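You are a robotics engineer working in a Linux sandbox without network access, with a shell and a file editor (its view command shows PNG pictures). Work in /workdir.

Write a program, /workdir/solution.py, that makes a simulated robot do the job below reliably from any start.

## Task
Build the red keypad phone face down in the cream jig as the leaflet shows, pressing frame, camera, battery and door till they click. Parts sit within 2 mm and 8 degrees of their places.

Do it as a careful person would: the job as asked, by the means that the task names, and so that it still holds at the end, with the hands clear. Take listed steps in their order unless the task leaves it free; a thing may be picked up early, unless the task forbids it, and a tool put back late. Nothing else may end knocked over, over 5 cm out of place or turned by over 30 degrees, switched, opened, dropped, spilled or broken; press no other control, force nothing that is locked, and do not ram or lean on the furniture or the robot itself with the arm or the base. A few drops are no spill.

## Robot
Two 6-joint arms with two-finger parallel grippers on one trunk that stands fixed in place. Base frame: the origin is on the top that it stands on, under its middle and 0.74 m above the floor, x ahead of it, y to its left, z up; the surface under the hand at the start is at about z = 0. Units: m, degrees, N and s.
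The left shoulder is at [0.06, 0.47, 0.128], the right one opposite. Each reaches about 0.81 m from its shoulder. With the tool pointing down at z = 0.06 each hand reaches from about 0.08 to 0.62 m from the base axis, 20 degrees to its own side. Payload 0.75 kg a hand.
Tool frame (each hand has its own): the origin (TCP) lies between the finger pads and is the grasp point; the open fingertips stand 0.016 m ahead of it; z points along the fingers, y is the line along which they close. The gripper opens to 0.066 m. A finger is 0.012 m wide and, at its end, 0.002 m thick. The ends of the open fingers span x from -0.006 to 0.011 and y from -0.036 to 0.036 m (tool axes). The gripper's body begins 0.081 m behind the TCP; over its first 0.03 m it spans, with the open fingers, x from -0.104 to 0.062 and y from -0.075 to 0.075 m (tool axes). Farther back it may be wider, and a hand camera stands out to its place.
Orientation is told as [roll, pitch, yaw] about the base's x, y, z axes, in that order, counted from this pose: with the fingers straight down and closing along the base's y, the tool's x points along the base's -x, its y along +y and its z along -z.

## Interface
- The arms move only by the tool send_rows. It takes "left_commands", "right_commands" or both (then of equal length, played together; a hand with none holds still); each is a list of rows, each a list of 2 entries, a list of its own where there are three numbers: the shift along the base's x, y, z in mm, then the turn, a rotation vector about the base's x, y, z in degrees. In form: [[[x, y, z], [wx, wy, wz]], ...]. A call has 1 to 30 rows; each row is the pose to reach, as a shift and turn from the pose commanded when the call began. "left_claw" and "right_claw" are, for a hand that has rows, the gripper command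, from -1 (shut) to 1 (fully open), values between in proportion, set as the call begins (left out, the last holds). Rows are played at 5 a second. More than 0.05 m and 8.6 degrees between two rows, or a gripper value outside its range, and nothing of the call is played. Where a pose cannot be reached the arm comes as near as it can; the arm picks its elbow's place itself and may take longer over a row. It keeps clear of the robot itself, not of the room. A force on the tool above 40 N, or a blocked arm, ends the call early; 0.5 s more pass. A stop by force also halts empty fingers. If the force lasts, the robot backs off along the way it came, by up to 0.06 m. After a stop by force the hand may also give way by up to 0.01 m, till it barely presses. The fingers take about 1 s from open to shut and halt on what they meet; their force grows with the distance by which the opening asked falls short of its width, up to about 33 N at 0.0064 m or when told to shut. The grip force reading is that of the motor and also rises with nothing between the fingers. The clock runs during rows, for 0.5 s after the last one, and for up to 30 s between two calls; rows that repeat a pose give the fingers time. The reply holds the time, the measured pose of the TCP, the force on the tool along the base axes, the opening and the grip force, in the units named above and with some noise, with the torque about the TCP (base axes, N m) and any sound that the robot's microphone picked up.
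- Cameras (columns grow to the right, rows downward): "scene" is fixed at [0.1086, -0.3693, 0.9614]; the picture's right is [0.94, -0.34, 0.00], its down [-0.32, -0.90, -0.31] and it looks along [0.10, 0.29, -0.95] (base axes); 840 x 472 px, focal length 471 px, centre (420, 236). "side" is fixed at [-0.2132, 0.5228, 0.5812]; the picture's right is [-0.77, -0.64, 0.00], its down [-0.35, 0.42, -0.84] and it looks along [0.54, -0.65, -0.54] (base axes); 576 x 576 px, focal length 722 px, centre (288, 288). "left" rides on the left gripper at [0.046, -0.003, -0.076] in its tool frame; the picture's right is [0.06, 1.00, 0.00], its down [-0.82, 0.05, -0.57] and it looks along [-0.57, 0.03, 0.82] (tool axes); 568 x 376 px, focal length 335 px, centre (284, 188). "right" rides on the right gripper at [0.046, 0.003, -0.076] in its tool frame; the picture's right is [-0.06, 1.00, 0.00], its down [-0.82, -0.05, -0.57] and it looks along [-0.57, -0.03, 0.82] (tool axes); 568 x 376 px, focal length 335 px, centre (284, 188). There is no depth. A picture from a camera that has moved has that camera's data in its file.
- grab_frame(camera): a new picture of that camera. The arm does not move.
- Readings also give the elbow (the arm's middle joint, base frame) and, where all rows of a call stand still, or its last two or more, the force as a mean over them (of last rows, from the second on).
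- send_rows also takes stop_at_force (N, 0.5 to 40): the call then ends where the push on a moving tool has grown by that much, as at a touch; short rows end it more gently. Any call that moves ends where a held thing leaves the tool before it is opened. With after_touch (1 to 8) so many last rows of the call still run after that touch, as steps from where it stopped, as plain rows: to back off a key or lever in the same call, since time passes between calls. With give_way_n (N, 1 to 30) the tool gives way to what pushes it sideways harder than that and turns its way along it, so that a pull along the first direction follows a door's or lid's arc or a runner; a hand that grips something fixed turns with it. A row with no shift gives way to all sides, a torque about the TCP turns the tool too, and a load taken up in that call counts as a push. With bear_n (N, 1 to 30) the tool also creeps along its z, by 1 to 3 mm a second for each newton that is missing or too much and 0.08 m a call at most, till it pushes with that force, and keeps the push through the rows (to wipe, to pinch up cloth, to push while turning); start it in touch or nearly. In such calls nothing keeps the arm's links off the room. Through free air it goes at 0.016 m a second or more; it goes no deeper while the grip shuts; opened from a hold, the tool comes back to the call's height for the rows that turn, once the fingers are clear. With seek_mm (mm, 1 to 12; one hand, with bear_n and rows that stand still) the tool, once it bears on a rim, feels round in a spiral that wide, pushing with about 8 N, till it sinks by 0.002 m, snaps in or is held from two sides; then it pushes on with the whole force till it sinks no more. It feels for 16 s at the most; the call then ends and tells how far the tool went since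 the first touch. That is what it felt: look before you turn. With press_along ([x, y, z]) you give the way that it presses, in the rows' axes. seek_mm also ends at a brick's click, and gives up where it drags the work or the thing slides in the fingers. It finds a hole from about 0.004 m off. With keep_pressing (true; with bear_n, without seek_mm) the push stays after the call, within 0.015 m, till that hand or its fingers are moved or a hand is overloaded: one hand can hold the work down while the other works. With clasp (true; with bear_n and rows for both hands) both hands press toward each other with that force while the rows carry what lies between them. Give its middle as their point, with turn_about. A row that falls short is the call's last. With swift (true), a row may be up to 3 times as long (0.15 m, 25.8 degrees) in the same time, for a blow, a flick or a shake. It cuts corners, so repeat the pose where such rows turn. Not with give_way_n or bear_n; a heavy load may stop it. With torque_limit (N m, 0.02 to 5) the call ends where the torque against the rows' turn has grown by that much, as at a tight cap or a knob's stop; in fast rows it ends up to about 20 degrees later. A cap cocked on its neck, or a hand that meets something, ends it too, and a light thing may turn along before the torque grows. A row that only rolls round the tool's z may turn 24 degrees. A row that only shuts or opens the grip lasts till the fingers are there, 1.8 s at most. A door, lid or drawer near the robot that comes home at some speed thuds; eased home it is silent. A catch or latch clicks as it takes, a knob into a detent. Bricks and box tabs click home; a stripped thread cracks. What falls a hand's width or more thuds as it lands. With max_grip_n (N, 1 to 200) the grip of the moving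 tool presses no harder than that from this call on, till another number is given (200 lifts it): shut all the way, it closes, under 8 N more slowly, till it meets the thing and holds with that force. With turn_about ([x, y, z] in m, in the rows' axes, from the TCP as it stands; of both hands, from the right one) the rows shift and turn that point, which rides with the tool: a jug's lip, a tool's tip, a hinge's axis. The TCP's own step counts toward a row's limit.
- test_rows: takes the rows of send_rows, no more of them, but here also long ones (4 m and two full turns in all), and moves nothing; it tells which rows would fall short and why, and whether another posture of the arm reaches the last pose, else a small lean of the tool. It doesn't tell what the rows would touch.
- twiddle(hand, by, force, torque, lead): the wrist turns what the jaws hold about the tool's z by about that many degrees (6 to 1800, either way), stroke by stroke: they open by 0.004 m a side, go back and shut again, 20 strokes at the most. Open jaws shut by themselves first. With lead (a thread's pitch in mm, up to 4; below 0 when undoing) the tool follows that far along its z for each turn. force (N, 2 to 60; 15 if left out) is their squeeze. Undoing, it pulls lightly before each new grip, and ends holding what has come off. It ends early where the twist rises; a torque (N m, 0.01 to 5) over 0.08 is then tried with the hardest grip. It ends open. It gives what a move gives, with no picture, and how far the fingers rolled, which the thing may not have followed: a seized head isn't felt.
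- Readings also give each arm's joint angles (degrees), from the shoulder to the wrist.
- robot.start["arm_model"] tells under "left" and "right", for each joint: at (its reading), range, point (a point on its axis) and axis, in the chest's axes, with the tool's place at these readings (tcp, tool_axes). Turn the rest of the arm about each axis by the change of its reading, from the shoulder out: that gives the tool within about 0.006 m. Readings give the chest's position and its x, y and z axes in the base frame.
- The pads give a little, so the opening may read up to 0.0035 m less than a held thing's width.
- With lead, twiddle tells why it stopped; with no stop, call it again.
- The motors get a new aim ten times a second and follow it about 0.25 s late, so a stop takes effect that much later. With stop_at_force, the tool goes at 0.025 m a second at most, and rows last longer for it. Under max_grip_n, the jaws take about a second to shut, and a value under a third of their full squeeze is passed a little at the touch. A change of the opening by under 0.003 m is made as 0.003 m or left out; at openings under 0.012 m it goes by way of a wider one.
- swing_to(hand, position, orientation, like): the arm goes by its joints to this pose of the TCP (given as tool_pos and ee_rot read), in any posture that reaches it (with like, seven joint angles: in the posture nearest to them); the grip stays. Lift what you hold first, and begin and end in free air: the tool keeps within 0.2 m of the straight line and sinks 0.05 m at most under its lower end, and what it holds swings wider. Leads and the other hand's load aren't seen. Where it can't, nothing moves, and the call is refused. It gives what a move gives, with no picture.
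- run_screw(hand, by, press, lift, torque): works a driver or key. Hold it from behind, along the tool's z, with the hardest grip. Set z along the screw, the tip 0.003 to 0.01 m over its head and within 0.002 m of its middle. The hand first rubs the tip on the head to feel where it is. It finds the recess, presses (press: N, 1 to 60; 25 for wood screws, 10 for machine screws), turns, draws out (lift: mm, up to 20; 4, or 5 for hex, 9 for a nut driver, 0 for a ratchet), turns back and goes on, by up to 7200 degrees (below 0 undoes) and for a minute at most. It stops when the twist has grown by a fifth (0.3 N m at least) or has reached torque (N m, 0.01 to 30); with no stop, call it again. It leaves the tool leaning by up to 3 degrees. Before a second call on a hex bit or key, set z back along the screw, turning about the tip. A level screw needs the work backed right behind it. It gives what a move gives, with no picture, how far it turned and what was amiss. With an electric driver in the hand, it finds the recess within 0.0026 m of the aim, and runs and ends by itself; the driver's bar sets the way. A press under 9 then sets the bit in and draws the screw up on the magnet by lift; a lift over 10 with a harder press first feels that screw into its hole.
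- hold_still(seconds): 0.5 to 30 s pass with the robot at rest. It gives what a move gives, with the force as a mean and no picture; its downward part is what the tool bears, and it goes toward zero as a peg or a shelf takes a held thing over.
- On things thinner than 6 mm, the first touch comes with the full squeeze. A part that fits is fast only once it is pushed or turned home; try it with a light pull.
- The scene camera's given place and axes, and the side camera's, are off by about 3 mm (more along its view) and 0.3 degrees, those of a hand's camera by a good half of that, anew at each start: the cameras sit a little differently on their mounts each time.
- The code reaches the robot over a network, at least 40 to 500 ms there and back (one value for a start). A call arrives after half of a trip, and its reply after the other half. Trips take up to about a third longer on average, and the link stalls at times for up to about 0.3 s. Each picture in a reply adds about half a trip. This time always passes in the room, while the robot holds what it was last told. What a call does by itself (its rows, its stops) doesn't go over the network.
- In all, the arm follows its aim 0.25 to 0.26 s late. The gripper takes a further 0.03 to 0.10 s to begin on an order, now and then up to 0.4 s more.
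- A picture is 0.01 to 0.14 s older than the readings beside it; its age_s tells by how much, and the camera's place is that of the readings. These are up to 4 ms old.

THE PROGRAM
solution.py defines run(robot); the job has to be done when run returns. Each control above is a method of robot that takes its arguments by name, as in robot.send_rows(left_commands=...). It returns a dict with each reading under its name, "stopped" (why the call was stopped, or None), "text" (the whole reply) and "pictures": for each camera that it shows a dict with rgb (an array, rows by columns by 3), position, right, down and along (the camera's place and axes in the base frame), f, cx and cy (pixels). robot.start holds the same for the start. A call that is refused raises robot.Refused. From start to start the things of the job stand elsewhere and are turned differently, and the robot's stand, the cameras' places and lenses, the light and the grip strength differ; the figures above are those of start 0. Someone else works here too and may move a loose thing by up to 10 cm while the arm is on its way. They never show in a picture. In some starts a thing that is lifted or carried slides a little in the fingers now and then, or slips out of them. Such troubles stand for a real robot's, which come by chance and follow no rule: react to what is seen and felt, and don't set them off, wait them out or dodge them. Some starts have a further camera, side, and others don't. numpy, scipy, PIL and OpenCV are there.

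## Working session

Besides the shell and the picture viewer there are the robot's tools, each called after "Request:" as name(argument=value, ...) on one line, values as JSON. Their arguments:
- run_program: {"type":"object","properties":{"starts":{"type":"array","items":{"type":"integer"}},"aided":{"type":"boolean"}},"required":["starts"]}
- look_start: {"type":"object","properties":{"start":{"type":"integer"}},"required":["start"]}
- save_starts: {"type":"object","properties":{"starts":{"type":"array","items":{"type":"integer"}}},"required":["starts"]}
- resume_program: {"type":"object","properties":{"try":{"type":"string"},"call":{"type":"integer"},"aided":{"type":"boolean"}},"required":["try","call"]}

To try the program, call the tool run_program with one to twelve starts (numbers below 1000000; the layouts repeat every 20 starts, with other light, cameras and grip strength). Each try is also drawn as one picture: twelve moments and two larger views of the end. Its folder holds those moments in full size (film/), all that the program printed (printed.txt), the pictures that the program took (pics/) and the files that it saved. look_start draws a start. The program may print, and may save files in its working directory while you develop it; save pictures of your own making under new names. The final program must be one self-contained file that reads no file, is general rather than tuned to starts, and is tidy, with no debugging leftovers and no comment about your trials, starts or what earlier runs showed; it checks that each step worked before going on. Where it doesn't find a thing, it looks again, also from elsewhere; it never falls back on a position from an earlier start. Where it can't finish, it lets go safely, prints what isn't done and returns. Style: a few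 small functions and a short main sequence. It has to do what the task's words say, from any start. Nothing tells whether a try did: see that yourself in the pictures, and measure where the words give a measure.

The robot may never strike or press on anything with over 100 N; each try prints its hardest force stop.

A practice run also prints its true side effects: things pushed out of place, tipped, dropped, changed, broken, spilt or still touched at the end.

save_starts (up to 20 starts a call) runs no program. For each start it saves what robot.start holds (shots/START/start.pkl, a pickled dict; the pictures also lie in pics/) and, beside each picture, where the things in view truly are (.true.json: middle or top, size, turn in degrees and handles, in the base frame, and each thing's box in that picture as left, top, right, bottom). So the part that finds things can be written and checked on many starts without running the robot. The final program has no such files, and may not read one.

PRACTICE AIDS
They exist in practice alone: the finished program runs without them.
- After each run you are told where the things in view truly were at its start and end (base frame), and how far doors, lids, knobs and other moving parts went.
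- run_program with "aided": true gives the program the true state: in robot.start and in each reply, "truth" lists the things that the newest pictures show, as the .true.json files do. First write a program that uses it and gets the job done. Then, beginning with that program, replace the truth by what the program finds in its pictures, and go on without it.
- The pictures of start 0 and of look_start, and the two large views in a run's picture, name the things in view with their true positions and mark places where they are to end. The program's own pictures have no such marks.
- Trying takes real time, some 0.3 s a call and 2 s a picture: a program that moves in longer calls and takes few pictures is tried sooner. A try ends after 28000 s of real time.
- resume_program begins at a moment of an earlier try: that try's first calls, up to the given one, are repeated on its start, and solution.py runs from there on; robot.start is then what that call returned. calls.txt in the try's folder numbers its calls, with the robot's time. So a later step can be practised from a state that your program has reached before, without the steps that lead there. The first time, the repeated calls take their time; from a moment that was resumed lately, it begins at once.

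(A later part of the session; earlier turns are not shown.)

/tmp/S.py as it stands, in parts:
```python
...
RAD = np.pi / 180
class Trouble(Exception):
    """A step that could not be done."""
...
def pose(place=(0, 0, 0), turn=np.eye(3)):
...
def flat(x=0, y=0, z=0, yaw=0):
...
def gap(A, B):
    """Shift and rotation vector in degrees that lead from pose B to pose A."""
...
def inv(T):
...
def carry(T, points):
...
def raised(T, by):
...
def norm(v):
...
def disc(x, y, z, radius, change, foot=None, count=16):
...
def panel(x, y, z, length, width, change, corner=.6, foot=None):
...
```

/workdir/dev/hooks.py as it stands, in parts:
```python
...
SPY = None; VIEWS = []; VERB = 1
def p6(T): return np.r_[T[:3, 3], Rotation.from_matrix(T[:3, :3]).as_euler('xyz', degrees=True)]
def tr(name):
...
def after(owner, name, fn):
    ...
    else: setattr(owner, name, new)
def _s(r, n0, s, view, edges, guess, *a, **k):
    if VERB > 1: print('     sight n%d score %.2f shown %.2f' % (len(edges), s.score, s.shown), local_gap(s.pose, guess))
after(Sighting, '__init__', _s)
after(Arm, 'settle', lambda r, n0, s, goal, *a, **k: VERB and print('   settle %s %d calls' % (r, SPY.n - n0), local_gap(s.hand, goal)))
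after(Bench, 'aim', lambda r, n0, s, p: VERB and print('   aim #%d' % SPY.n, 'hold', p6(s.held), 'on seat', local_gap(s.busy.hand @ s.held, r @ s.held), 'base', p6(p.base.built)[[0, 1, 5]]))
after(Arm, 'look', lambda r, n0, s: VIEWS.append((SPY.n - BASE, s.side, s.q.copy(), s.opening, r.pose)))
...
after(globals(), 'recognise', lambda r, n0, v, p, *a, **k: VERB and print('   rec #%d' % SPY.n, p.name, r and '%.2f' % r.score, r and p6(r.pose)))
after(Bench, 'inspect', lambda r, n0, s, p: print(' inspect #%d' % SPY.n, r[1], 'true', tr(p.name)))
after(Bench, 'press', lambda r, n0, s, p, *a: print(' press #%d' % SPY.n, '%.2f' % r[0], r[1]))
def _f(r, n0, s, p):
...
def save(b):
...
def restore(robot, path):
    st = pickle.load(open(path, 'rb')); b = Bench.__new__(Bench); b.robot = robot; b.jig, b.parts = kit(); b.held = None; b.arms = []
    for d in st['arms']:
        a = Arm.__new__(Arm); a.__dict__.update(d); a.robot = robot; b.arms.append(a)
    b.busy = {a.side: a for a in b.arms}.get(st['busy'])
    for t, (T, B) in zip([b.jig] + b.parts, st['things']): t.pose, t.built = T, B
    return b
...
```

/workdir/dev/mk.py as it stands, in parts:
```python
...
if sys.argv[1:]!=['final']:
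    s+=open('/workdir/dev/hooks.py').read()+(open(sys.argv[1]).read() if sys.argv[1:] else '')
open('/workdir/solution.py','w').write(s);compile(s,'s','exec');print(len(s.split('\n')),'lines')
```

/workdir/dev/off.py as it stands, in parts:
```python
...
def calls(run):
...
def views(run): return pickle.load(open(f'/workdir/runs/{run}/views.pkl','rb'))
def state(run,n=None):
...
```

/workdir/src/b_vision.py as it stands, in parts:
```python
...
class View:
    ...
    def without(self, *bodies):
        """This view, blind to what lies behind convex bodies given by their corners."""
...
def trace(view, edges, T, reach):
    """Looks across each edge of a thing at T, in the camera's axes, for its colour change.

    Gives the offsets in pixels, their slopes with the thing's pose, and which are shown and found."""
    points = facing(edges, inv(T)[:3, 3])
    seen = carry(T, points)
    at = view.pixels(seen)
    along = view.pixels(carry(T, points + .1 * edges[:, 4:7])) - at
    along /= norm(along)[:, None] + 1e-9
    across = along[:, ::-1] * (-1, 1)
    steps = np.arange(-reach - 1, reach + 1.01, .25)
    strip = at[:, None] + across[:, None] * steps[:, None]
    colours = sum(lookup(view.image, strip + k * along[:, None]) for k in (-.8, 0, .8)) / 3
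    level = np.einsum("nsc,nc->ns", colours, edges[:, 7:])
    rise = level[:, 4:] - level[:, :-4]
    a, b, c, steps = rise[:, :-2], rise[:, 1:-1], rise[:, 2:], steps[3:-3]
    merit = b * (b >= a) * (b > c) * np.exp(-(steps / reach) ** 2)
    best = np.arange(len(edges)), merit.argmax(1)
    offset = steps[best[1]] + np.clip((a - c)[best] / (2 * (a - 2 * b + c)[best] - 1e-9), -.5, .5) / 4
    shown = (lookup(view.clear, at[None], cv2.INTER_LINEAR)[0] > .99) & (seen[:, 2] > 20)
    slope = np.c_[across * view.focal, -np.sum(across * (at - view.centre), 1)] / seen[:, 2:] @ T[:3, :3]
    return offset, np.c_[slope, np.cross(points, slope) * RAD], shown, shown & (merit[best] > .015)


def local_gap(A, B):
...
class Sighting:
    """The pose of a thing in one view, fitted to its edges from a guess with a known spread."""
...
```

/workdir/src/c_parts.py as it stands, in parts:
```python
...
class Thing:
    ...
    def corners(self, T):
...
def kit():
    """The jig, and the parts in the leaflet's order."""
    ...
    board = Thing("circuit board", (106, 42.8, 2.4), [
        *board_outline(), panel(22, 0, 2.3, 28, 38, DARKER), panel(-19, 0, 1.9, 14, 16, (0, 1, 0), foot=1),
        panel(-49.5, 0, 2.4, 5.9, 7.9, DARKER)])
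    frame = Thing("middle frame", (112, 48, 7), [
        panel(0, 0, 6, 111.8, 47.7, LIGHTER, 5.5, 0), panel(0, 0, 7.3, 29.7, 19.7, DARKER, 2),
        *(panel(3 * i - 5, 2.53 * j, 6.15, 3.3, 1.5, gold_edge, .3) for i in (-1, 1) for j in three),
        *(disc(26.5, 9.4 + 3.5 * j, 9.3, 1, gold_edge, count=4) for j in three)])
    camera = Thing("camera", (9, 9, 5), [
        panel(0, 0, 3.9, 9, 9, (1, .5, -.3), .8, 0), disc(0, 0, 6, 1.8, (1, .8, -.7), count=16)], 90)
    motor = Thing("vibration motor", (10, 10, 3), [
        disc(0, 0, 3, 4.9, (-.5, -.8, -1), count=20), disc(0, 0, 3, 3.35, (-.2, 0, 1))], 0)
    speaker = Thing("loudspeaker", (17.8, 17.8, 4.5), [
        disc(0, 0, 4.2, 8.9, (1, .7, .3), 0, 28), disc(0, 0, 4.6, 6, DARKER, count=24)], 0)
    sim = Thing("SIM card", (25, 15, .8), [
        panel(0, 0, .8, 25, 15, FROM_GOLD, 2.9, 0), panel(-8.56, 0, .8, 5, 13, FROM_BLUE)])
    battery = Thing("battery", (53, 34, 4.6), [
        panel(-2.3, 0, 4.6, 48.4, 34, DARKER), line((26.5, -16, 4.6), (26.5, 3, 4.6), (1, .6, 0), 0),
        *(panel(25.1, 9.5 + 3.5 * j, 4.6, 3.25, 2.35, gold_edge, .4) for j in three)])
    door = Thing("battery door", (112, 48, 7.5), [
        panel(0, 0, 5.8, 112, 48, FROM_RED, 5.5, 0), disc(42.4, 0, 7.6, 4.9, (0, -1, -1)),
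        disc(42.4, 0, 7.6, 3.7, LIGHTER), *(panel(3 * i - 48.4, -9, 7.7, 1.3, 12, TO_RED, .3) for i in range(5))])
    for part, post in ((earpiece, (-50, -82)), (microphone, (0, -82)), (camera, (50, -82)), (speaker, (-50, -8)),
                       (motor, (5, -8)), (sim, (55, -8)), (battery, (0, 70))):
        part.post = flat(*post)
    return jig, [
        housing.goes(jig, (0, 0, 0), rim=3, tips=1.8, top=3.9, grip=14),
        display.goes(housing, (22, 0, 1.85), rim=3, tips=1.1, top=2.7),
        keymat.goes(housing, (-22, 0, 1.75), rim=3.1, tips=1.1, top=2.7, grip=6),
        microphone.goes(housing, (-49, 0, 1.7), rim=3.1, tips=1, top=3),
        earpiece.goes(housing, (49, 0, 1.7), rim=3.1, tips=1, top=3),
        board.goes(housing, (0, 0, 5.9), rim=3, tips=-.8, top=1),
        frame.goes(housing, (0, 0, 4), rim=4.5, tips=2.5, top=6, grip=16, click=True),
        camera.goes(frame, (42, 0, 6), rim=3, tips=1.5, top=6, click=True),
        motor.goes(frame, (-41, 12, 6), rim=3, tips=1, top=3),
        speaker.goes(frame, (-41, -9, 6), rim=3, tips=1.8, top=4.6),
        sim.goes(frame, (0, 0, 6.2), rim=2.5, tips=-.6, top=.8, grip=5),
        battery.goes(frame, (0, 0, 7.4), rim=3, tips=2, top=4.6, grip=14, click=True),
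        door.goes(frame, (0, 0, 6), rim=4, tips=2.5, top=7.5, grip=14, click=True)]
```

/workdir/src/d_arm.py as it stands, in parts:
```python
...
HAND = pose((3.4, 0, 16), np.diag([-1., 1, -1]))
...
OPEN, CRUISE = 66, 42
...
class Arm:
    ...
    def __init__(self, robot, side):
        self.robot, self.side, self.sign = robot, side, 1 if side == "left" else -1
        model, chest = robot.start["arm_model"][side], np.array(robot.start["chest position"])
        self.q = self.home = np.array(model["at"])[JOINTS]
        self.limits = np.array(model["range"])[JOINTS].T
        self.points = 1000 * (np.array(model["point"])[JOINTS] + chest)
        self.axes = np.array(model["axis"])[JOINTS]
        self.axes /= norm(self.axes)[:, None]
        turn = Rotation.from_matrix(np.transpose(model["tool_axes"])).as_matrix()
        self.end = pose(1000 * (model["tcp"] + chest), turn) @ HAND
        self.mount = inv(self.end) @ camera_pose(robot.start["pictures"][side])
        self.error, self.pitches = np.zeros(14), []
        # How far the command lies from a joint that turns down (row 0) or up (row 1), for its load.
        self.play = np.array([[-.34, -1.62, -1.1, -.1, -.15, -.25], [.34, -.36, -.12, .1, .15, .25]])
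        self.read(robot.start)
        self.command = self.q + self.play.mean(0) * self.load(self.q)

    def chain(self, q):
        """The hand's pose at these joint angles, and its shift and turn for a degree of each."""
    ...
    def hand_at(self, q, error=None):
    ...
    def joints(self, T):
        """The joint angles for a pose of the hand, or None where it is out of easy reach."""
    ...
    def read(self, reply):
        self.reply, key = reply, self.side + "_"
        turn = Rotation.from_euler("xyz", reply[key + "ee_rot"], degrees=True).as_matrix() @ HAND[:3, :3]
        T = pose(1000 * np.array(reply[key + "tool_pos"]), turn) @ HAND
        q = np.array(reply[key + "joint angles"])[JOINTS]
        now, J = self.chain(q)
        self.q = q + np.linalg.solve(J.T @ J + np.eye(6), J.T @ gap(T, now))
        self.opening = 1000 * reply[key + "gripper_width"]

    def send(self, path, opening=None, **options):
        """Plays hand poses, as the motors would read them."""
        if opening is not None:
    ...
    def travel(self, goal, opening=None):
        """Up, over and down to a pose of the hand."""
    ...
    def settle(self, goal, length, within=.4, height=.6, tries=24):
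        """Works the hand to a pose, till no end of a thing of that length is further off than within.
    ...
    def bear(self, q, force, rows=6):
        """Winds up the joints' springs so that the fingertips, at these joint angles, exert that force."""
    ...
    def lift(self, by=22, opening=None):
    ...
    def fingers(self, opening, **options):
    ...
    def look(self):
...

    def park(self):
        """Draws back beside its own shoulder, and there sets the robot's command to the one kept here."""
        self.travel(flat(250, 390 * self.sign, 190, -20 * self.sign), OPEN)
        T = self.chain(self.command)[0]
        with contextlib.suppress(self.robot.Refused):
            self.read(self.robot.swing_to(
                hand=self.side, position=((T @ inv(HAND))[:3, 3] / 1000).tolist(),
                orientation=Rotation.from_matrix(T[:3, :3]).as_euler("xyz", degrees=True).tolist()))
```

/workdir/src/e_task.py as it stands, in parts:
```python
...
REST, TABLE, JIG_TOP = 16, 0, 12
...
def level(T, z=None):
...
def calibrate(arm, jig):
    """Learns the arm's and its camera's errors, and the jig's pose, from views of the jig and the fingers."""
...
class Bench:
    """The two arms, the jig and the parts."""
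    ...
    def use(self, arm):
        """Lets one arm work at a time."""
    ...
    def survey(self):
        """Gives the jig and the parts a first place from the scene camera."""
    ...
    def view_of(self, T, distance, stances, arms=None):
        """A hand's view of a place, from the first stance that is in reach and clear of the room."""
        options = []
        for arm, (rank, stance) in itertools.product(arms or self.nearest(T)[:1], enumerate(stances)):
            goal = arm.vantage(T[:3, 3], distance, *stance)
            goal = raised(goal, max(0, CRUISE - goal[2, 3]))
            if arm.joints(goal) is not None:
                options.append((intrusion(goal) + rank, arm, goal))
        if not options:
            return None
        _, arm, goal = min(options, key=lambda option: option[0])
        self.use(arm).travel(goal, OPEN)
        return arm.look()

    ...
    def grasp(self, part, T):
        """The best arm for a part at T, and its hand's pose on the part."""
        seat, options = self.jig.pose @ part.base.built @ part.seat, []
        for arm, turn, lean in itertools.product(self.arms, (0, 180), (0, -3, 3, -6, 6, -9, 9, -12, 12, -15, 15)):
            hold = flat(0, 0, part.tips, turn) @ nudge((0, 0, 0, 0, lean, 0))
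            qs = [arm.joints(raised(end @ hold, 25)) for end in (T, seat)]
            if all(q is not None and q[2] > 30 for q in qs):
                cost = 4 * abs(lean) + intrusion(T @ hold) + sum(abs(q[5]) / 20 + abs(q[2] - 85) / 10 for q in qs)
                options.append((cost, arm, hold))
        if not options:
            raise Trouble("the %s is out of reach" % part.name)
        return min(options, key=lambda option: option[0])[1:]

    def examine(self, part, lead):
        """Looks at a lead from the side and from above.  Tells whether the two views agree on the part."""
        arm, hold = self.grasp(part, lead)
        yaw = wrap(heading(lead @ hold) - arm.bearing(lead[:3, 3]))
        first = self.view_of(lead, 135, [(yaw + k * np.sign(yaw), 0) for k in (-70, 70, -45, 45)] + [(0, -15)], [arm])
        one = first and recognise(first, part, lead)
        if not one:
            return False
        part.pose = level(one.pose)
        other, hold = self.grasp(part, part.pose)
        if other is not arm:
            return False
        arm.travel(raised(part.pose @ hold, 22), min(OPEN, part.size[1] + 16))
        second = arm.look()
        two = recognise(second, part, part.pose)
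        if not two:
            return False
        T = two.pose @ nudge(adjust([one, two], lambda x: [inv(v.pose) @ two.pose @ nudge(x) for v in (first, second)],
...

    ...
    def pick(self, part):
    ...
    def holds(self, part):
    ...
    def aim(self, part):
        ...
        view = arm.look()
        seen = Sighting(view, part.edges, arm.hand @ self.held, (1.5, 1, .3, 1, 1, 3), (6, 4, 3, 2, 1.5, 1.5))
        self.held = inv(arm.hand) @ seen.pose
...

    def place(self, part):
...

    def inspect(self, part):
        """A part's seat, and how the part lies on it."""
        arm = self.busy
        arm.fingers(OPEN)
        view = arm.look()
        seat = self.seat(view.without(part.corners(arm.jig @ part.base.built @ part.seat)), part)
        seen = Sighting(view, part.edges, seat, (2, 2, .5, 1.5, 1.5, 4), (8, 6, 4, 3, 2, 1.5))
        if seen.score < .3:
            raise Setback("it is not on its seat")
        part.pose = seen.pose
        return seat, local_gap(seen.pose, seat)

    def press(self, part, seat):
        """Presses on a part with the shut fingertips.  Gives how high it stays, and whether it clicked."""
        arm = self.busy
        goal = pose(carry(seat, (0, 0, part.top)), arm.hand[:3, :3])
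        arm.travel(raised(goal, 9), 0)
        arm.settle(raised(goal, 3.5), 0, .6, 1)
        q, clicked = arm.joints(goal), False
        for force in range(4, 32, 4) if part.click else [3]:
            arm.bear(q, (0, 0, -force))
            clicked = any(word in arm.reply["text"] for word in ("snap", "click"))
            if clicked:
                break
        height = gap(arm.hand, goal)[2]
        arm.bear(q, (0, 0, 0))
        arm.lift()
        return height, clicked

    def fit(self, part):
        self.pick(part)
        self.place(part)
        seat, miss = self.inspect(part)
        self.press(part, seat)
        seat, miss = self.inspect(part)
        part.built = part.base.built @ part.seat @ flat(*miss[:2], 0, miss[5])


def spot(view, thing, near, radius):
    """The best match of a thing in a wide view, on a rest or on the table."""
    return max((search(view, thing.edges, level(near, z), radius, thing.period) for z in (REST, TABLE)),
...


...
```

View /workdir/dev/a.png

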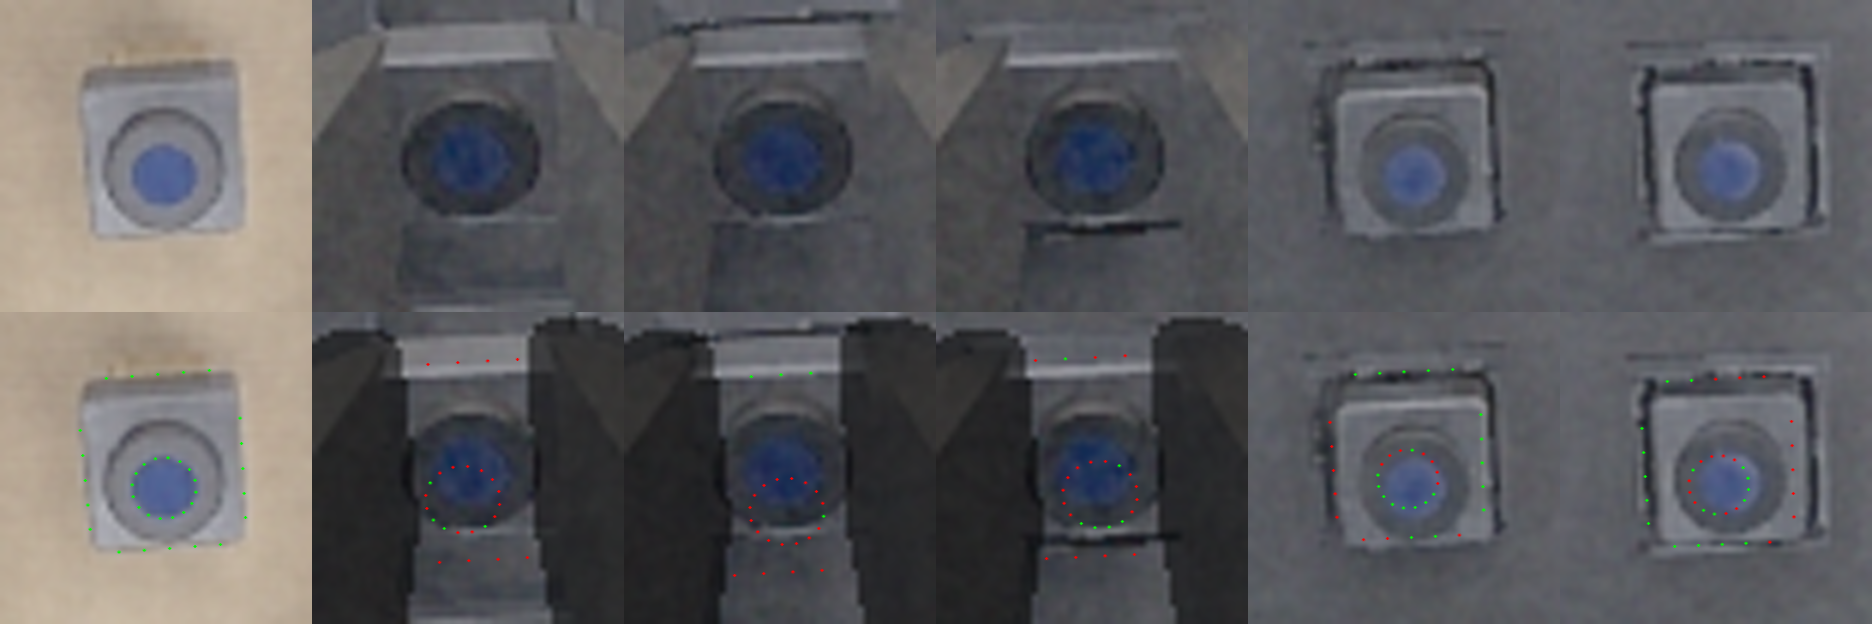

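```bash
cd /workdir; python - <<'E'
p='src/b_vision.py';s=open(p).read()
s=s.replace('''    return offset, np.c_[slope, np.cross(points, slope) * RAD], shown, shown & (merit[best] > .015)
''','''    faint = np.clip(.05 * colours.mean((1, 2)), .006, .015)
    return offset, np.c_[slope, np.cross(points, slope) * RAD], shown, shown & (merit[best] > faint)
''')
open(p,'w').write(s)
p='src/c_parts.py';s=open(p).read()
s=s.replace("panel(0, 0, 3.9, 9, 9, (1, .5, -.3), .8, 0), disc(0, 0, 6, 1.8, (1, .8, -.7), count=16)","panel(0, 0, 3.9, 9, 9, (1, .3, -1.2), .8, 0), disc(0, 0, 6, 1.8, (1, .7, -1.7), count=24)")
for a,b in (("tips=1.8, top=3.9","tips=1.8, top=4.2"),("rim=3, tips=1.1, top=2.7","rim=3, tips=1.1, top=2.9"),("tips=1.1, top=2.7, grip=6","tips=1.1, top=3.1, grip=6"),
            ("rim=3.1, tips=1, top=3)","rim=3.1, tips=1, top=3.2)"),("(0, 0, 6.2), rim=2.5, tips=-.6, top=.8","(0, 0, 5.9), rim=2.7, tips=-.6, top=.8")):
    assert a in s,a
    s=s.replace(a,b)
open(p,'w').write(s)

p='src/d_arm.py';s=open(p).read()
s=s.replace("self.error, self.pitches = np.zeros(14), []","self.error, self.pitches, self.clicks = np.zeros(14), [], 0")
s=s.replace('''        self.opening = 1000 * reply[key + "gripper_width"]
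''','''        self.opening = 1000 * reply[key + "gripper_width"]
        self.clicks += any("heard" in line and ("snap" in line or "click" in line) for line in reply["text"].split("\\n"))
''')
a=s.index("    def park(self):")
s=s[:a]+'''    def anchor(self):
        """Sets the robot's command to the one kept here."""
        T = self.chain(self.command)[0]
        with contextlib.suppress(self.robot.Refused):
            self.read(self.robot.swing_to(
                hand=self.side, position=((T @ inv(HAND))[:3, 3] / 1000).tolist(),
                orientation=Rotation.from_matrix(T[:3, :3]).as_euler("xyz", degrees=True).tolist()))

    def park(self):
        """Draws back beside its own shoulder."""
        self.travel(flat(250, 390 * self.sign, 190, -20 * self.sign), OPEN)
        self.anchor()
'''
open(p,'w').write(s)

p='src/e_task.py';s=open(p).read()
s=s.replace('''        """The best arm for a part at T, and its hand's pose on the part."""
        seat, options = self.jig.pose @ part.base.built @ part.seat, []
''','''        """The best arm for a part at T and its hand's pose on the part, or twice None."""
        seat, options = self.jig.pose @ part.base.built @ part.seat, [(np.inf, None, None)]
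''')
s=s.replace('''        if not options:
            raise Trouble("the %s is out of reach" % part.name)
        return min(options, key=lambda option: option[0])[1:]''','''        return min(options, key=lambda option: option[0])[1:]''')
s=s.replace('''        arm, hold = self.grasp(part, lead)
        yaw =''','''        arm, hold = self.grasp(part, lead)
        if not arm:
            return False
        yaw =''')
s=s.replace("(1.5, 1, .3, 1, 1, 3), (6, 4, 3, 2, 1.5, 1.5))","(1.5, .15, .3, .4, 1.5, .4), (6, 4, 3, 2, 1.5, 1.5))")
a=s.index("    def inspect(self, part):");b=s.index("def spot(")
s=s[:a]+'''    def inspect(self, part):
        """Looks at a part's seat.  Gives the seat's pose if the part lies within its lead-in, else None."""
        arm = self.busy
        seat = arm.jig @ part.base.built @ part.seat
        goal = pose(carry(seat, (0, 0, 27)), arm.hand[:3, :3])
        if norm(gap(goal, arm.hand)[:3]) > 8:
            arm.travel(goal)
        arm.fingers(OPEN)
        view = arm.look()
        seat = self.seat(view.without(part.corners(seat)), part)
        seen = Sighting(view, part.edges, seat, (2, 2, .5, 1.5, 1.5, 4), (8, 6, 4, 3, 2, 1.5))
        miss = abs(local_gap(seen.pose, seat))
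        if seen.score > .4 and max(miss[0], miss[1] + part.size[0] / 2 * RAD * miss[5]) < 1.3 and miss[2] < 2.5:
            part.pose = level(seen.pose)
            part.offset = level(inv(seat) @ seen.pose, 0)
            return seat

    def press(self, part, seat):
        """Presses on a part with the shut fingertips.  Tells whether it clicked, or else is right down."""
        arm = self.busy
        goal = pose(carry(seat, (0, 0, part.top)), arm.hand[:3, :3])
        arm.travel(raised(goal, 9), 0)
        arm.settle(raised(goal, 3.5), 0, .6, 1)
        q = arm.joints(goal)
        for force in range(4, 32, 4) if part.click else [3]:
            arm.bear(q, (0, 0, -force))
            if arm.clicks:
                break
        self.height = gap(arm.hand, goal)[2]
        arm.bear(q, (0, 0, 0))
        arm.lift()
        return arm.clicks > 0 if part.click else self.height < .9

    def recover(self, part):
        """Gets the hand clear after a setback, and notes where a part that left it should be."""
        arm = self.busy
        if self.held is not None and not self.holds(part):
            part.pose, self.held = level(arm.hand @ self.held, min(REST, arm.hand[2, 3])), None
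            arm.fingers(min(OPEN, max(arm.opening, part.size[1]) + 6))
        arm.lift(max(3, CRUISE + 10 - arm.hand[2, 3]))
        arm.anchor()

    def fit(self, part):
        """Picks a part, places it, presses it home and checks it; after a setback, goes on from how things stand."""
        placed = False
        for arm in self.arms:
            arm.clicks = 0
        for _ in range(8):
            try:
                if not placed:
                    if not self.holds(part):
                        self.pick(part)
                    self.place(part)
                    placed = True
                seat = self.inspect(part)
                if seat is not None and self.press(part, seat) and self.inspect(part) is not None:
                    part.built = part.base.built @ part.seat @ part.offset
                    return
                placed = part.click and self.busy.clicks > 0
            except Setback as setback:
                print("Setback with the %s: %s" % (part.name, setback))
                self.recover(part)
        raise Trouble("the %s does not go in" % part.name)


'''+s[b:]
open(p,'w').write(s)

p='dev/hooks.py';s=open(p).read()
s=s.replace("after(Bench, 'inspect', lambda r, n0, s, p: print(' inspect #%d' % SPY.n, r[1], 'true', tr(p.name)))","after(Bench, 'inspect', lambda r, n0, s, p: print(' inspect #%d' % SPY.n, r is not None, '%.2f' % LAST[0].score, local_gap(LAST[0].pose, LAST[1]), 'true', tr(p.name)))")
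s=s.replace("'%.2f' % r[0], r[1]))","'%.2f' % s.height, r, 'F', FORCE[-2]))\nFORCE = []\nafter(Arm, 'bear', lambda r, n0, s, q, f, *a: FORCE.append(-f[2]))")
s=s.replace("def _s(r, n0, s, view, edges, guess, *a, **k):\n","LAST = [0, 0]; SIGHTS = []\ndef _s(r, n0, s, view, edges, guess, *a, **k):\n    LAST[:] = s, guess; SIGHTS.append(s)\n")
s=s.replace("print('   aim #%d' % SPY.n, 'hold',","print('   aim #%d' % SPY.n, ' '.join('%.2f' % x.score for x in SIGHTS[-3 + (p.base is s.jig):]), 'hold',")
s=s.replace("a.robot = robot; b.arms.append(a)","a.robot = robot; a.clicks = 0; b.arms.append(a)")
open(p,'w').write(s)
E
cat > dev/x2.py <<'E'
def main(robot):
    b = Bench(robot); b.survey()
    print('survey', [(t.name[:4], t.pose is not None and p6(t.pose)[[0, 1, 2, 5]].round()) for t in [b.jig] + b.parts if t.post is None or t.name == 'battery'])
    for arm in b.arms[::-1]: calibrate(b.use(arm), b.jig)
    save(b)
    for p in b.parts: b.fit(p)
    b.use(None)
    print('ALL DONE' + ' ' * 3000)
E
cd dev; python mk.py x2.py; python - <<'E'
from off import *
C=calls('027_start0');V={v[0]+330:v for v in views('027_start0')}
A,st=state('027_start0',376);jig,parts=S.kit();p=parts[7];arm=A['right']
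print('text' in C[0][2])
for n in (332,334,341,346,356,359,361,365,376):
    v=view(C,V[n],arm);H=arm.hand_at(V[n][2])
    T=S.flat(233.57,-225.33,16.38,-71.15) if n<340 else H@S.flat(.84,0,-1.78,180) if n<362 else arm.jig@st['things'][7][1]@S.flat(42,0,6)
    s=S.Sighting(v,p.edges,T,(1.5,.15,.3,.4,1.5,.4) if 340<n<362 else (2,2,.5,1.5,1.5,4),(6,4,3,2,1.5,1.5));print(n,'%.2f'%s.score,S.local_gap(s.pose,T))
E
```

```text
997 lines
True
332 1.00 [ 0.03  0.09 -0.36 -0.38  0.32 -0.64]
334 1.00 [-0.21  0.04 -0.1   0.43  0.45  0.18]
341 0.75 [ 0.97  0.01 -0.02 -0.01  0.01  0.  ]
346 0.75 [ 1.04  0.06 -0.04 -0.05 -0.43  0.  ]
356 0.75 [ 0.99  0.03 -0.04 -0.04  0.    0.  ]
359 0.75 [ 0.95  0.   -0.07  0.   -0.33 -0.  ]
361 0.75 [ 0.99  0.01 -0.06 -0.01 -0.29  0.  ]
365 0.55 [-0.62 -0.16 -0.02  0.12 -0.23  0.  ]
376 0.55 [ 0.01 -0.29 -0.11 -0.06 -0.35  0.  ]
```

```bash
cd /workdir; ls; ls src dev; wc -l src/*; cat src/a_geo.py src/b_vision.py
```

```text
dev
pics
runs
shots
solution.py
src
start0
dev:
Ts.pkl
a.png
b.png
base0.py
base1.py
cal.pkl
calcam.py
f1.py
f2.py
gba.pkl
gba.py
hooks.py
hous.pkl
k1.py
kin.py
lib.py
m1.py
m2.py
m3.py
m4.py
m5.py
m6.py
mk.py
mont.py
n1.py
n2.py
n3.py
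n4.py
n5.py
n6.py
n7.py
o1.py
o2.py
o3.py
o4.py
o5.py
o6.py
o7.py
o8.py
o9.py
off.py
p1.py
p2.py
s1.py
sheet.py
sheet0.png
sheet1.png
sheet2.png
sheet3.png
t1.py
t2.py
t3.py
top.py
tops.png
vis.py
x1.py
x2.py
x3.py
x4.py
x5.py

src:
a_geo.py
b_vision.py
c_parts.py
d_arm.py
e_task.py
  111 src/a_geo.py
  145 src/b_vision.py
   86 src/c_parts.py
  254 src/d_arm.py
  312 src/e_task.py
  908 total
"""Builds the keypad phone in its jig.  Lengths are in mm, poses are 4 x 4 matrices."""
import contextlib
import copy
import functools
import itertools

import cv2
import numpy as np
from scipy.spatial.transform import Rotation

RAD = np.pi / 180


class Trouble(Exception):
    """A step that could not be done."""


class Setback(Exception):
    """Something went amiss that another attempt may mend."""


# ---------------------------------------------------------------- poses

def pose(place=(0, 0, 0), turn=np.eye(3)):
    T = np.eye(4)
    T[:3, :3], T[:3, 3] = turn, place
    return T


def flat(x=0, y=0, z=0, yaw=0):
    c, s = np.cos(yaw * RAD), np.sin(yaw * RAD)
    return pose((x, y, z), [[c, -s, 0], [s, c, 0], [0, 0, 1]])


def nudge(v):
    """Pose from a shift and a rotation vector in degrees."""
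    return pose(v[:3], cv2.Rodrigues(np.array(v[3:6], float) * RAD)[0])


def gap(A, B):
    """Shift and rotation vector in degrees that lead from pose B to pose A."""
    turn = Rotation.from_matrix(A[:3, :3] @ B[:3, :3].T).as_rotvec(degrees=True)
    return np.r_[A[:3, 3] - B[:3, 3], turn]


def inv(T):
    return pose(-T[:3, 3] @ T[:3, :3], T[:3, :3].T)


def carry(T, points):
    return np.asarray(points, float) @ T[:3, :3].T + T[:3, 3]


def heading(T):
    return np.arctan2(T[1, 0], T[0, 0]) / RAD


def raised(T, by):
    return flat(z=by) @ T


def wrap(angle, period=360):
    return (angle + period / 2) % period - period / 2


def norm(v):
    return np.linalg.norm(v, axis=-1)


# ---------------------------------------------------------------- edges of things
# An edge sample is a row: point, height of the point when its side faces the camera,
# direction along the edge (counter-clockwise), and the colour change from inside to outside.

LIGHTER, DARKER = (1, 1, 1), (-1, -1, -1)
FROM_RED, TO_RED, FROM_GOLD, FROM_BLUE = (-1, 1, .3), (1, -.5, -.5), (-.6, -1, .6), (1, .3, -.6)


def samples(points, directions, change, foot=None):
    change = np.tile(np.array(change) / norm(change), (len(points), 1))
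    low = points[:, 2] if foot is None else np.full(len(points), foot)
    return np.c_[points, low, directions / norm(directions)[:, None], change]


def line(a, b, change, foot=None, count=None):
    a, b = np.array(a, float), np.array(b, float)
    count = count or max(2, round(norm(b - a) / 1.6))
    steps = (np.arange(count)[:, None] + .5) / count
    return samples(a + (b - a) * steps, np.tile(b - a, (count, 1)), change, foot)


def disc(x, y, z, radius, change, foot=None, count=16):
    a = (np.arange(count) + .5) * 2 * np.pi / count
    c, s = np.cos(a), np.sin(a)
    return samples(np.c_[x + radius * c, y + radius * s, z + 0 * a], np.c_[-s, c, 0 * a], change, foot)


def panel(x, y, z, length, width, change, corner=.6, foot=None):
    a, b, c = length / 2, width / 2, corner
    sides = [((c - a, -b), (a - c, -b)), ((a, c - b), (a, b - c)), ((a - c, b), (c - a, b)), ((-a, b - c), (-a, c - b))]
    rows = [line((x + p[0], y + p[1], z), (x + q[0], y + q[1], z), change, foot) for p, q in sides]
    if corner > 3:
        ring = disc(x, y, z, corner, change, foot)
        ring[:, :2] += np.sign(ring[:, :2] - (x, y)) * (a - c, b - c)
        rows.append(ring)
    return np.vstack(rows)



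def moved(edges, T):
    points = carry(T, edges[:, :3])
    return np.c_[points, edges[:, 3] + points[:, 2] - edges[:, 2], edges[:, 4:7] @ T[:3, :3].T, edges[:, 7:]]


# ---------------------------------------------------------------- seeing

def camera_pose(picture):
    axes = np.transpose([picture["right"], picture["down"], picture["along"]])
    return pose(1000 * np.array(picture["position"]), Rotation.from_matrix(axes).as_matrix())


class View:
    """A picture, the pose of its camera, and the pixels in which nothing is in the way."""

    def __init__(self, picture):
        self.image = cv2.GaussianBlur(np.asarray(picture["rgb"], "f4") / 255, (0, 0), .5)
        self.focal, self.centre = picture["f"], np.array([picture["cx"], picture["cy"]]) - .5
        self.pose = camera_pose(picture)
        self.clear = np.zeros(self.image.shape[:2], "f4")
        self.clear[3:-3, 3:-3] = 1

    def pixels(self, seen):
        """Pixels of points that are given in the camera's axes."""
        return seen[..., :2] / np.maximum(seen[..., 2:], 1) * self.focal + self.centre

    def without(self, *bodies):
        """This view, blind to what lies behind convex bodies given by their corners."""
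        view = copy.copy(self)
        view.clear = self.clear.copy()
        for corners in bodies:
            outline = cv2.convexHull(np.int32(np.round(self.pixels(carry(inv(self.pose), corners)))))
            cv2.fillConvexPoly(view.clear, outline, 0)
            cv2.polylines(view.clear, [outline], True, 0, 5)
        return view


def lookup(image, pixels, how=cv2.INTER_CUBIC):
    return cv2.remap(image, np.float32(pixels), None, how)


def facing(edges, eye):
    """The edge points as they show from a place: a side that faces it shows its foot."""
    near = (eye[0] - edges[:, 0]) * edges[:, 5] > (eye[1] - edges[:, 1]) * edges[:, 4]
    return np.c_[edges[:, :2], np.where(near, edges[:, 3], edges[:, 2])]


def trace(view, edges, T, reach):
    """Looks across each edge of a thing at T, in the camera's axes, for its colour change.

    Gives the offsets in pixels, their slopes with the thing's pose, and which are shown and found."""
    points = facing(edges, inv(T)[:3, 3])
    seen = carry(T, points)
    at = view.pixels(seen)
    along = view.pixels(carry(T, points + .1 * edges[:, 4:7])) - at
    along /= norm(along)[:, None] + 1e-9
    across = along[:, ::-1] * (-1, 1)
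    steps = np.arange(-reach - 1, reach + 1.01, .25)
    strip = at[:, None] + across[:, None] * steps[:, None]
    colours = sum(lookup(view.image, strip + k * along[:, None]) for k in (-.8, 0, .8)) / 3
    level = np.einsum("nsc,nc->ns", colours, edges[:, 7:])
    rise = level[:, 4:] - level[:, :-4]
    a, b, c, steps = rise[:, :-2], rise[:, 1:-1], rise[:, 2:], steps[3:-3]
    merit = b * (b >= a) * (b > c) * np.exp(-(steps / reach) ** 2)
    best = np.arange(len(edges)), merit.argmax(1)
    offset = steps[best[1]] + np.clip((a - c)[best] / (2 * (a - 2 * b + c)[best] - 1e-9), -.5, .5) / 4
    shown = (lookup(view.clear, at[None], cv2.INTER_LINEAR)[0] > .99) & (seen[:, 2] > 20)
    slope = np.c_[across * view.focal, -np.sum(across * (at - view.centre), 1)] / seen[:, 2:] @ T[:3, :3]
    faint = np.clip(.05 * colours.mean((1, 2)), .006, .015)
    return offset, np.c_[slope, np.cross(points, slope) * RAD], shown, shown & (merit[best] > faint)


def local_gap(A, B):
    return gap(inv(B) @ A, np.eye(4))


class Sighting:
    """The pose of a thing in one view, fitted to its edges from a guess with a known spread."""

    def __init__(self, view, edges, guess, spread, reaches=(4, 3, 2, 1.5, 1.5)):
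        start = T = inv(view.pose) @ guess
        prior = np.diag(1. / np.square(spread))
        for reach in reaches:
            offset, slope, shown, found = trace(view, edges, T, reach)
            step = np.zeros(6)
            for _ in range(5):
                weight = found / (1 + ((offset - slope @ step) / max(.5, .3 * reach)) ** 2) ** 2 * 4
                firm, pull = slope.T * weight @ slope, slope.T * weight @ offset
                step = np.linalg.solve(firm + prior, pull - prior @ local_gap(T, start))
            T = T @ nudge(step)
        self.seen, self.pose = T, view.pose @ T
        self.shown = shown.mean()
        self.score = np.sum(found & (abs(offset - slope @ step) < .7)) / max(shown.sum(), 16)
        ray = inv(T)[:3, 3] / np.ptp(edges[:, :2], axis=0).max()
        doubt = np.diag([.13, .13, .13, .08, .08, .04]) ** 2
        doubt[:3, :3] += np.outer(ray, ray) * .2 ** 2
        soften = np.linalg.inv(np.eye(6) + firm @ doubt)
        self.firm, self.pull = soften @ firm, soften @ (pull - firm @ step)


def adjust(sightings, predict, spread):
    """The unknowns, each about 0 within its spread, with which predict() best gives the sightings."""
    def misses(x):
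        return np.array([local_gap(T, s.seen) for T, s in zip(predict(x), sightings)])

    x, prior = np.zeros(len(spread)), np.diag(1. / np.square(spread))
    for _ in range(4):
        miss = misses(x)
        slopes = np.stack([(misses(x + d) - miss) / .01 for d in .01 * np.eye(len(x))], -1)
        firm = prior + sum(J.T @ s.firm @ J for J, s in zip(slopes, sightings))
        pull = sum(J.T @ (s.pull - s.firm @ m) for J, m, s in zip(slopes, miss, sightings))
        x = x + np.linalg.solve(firm, pull - prior @ x)
    return x


def search(view, edges, near, radius, sweep=360):
    """Slides and turns a thing's edges over the level of the pose near; gives the best score and pose."""
    size, level = norm(edges[:, :2]).max(), np.median(edges[:, 2])
    eye = (inv(near) @ view.pose)[:3, 3]
    cell = max(norm(eye) / view.focal, size / 45, radius / 250)
    count, rim = int(radius / cell), int(1.3 * size / cell) + 4
    axis = cell * np.arange(-count - rim, count + rim + 1)
    ground = np.stack([*np.meshgrid(axis, axis), np.full((len(axis),) * 2, level)], -1)
    at = view.pixels(carry(inv(view.pose) @ near, ground))
    blur = .5 * cell * view.focal / norm(eye)
    plan, clear = lookup(cv2.GaussianBlur(view.image, (0, 0), blur), at), lookup(view.clear, at, cv2.INTER_LINEAR)

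    @functools.cache
    def response(change, way):
        shade = plan @ np.float32(change)
        gx, gy = cv2.Sobel(shade, -1, 1, 0, scale=1 / 8), cv2.Sobel(shade, -1, 0, 1, scale=1 / 8)
        steep = np.hypot(gx, gy) + 1e-6
        agree = (gx * float(np.cos(way * np.pi / 8)) + gy * float(np.sin(way * np.pi / 8))) / steep
        return cv2.GaussianBlur(agree * agree * agree * steep / (steep + .015) * clear, (0, 0), .6)

    edges, side, best = edges[::len(edges) // 250 + 1], 2 * count + 1, (-1, near)
    turns = int(sweep * RAD * size / cell / 1.5) + 1
    for yaw in sweep * ((np.arange(turns) + .5) / turns - .5):
        points = carry(flat(yaw=yaw), facing(edges, carry(flat(yaw=-yaw), eye)))
        points += (eye - points) * (level - points[:, 2:]) / (eye[2] - points[:, 2:])
        ways = np.round((np.arctan2(-edges[:, 4], edges[:, 5]) + yaw * RAD) * 8 / np.pi) % 16
        total = np.zeros((side, side), "f4")
        for (u, v), way, change in zip(np.int32(np.round(points[:, :2] / cell)) + rim, ways, edges[:, 7:]):
            total += response(tuple(change), way)[v:v + side, u:u + side]
        _, top, _, (u, v) = cv2.minMaxLoc(total)
        if top / len(edges) > best[0]:
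            best = top / len(edges), near @ flat(cell * (u - count), cell * (v - count), 0, yaw)
    return best
```

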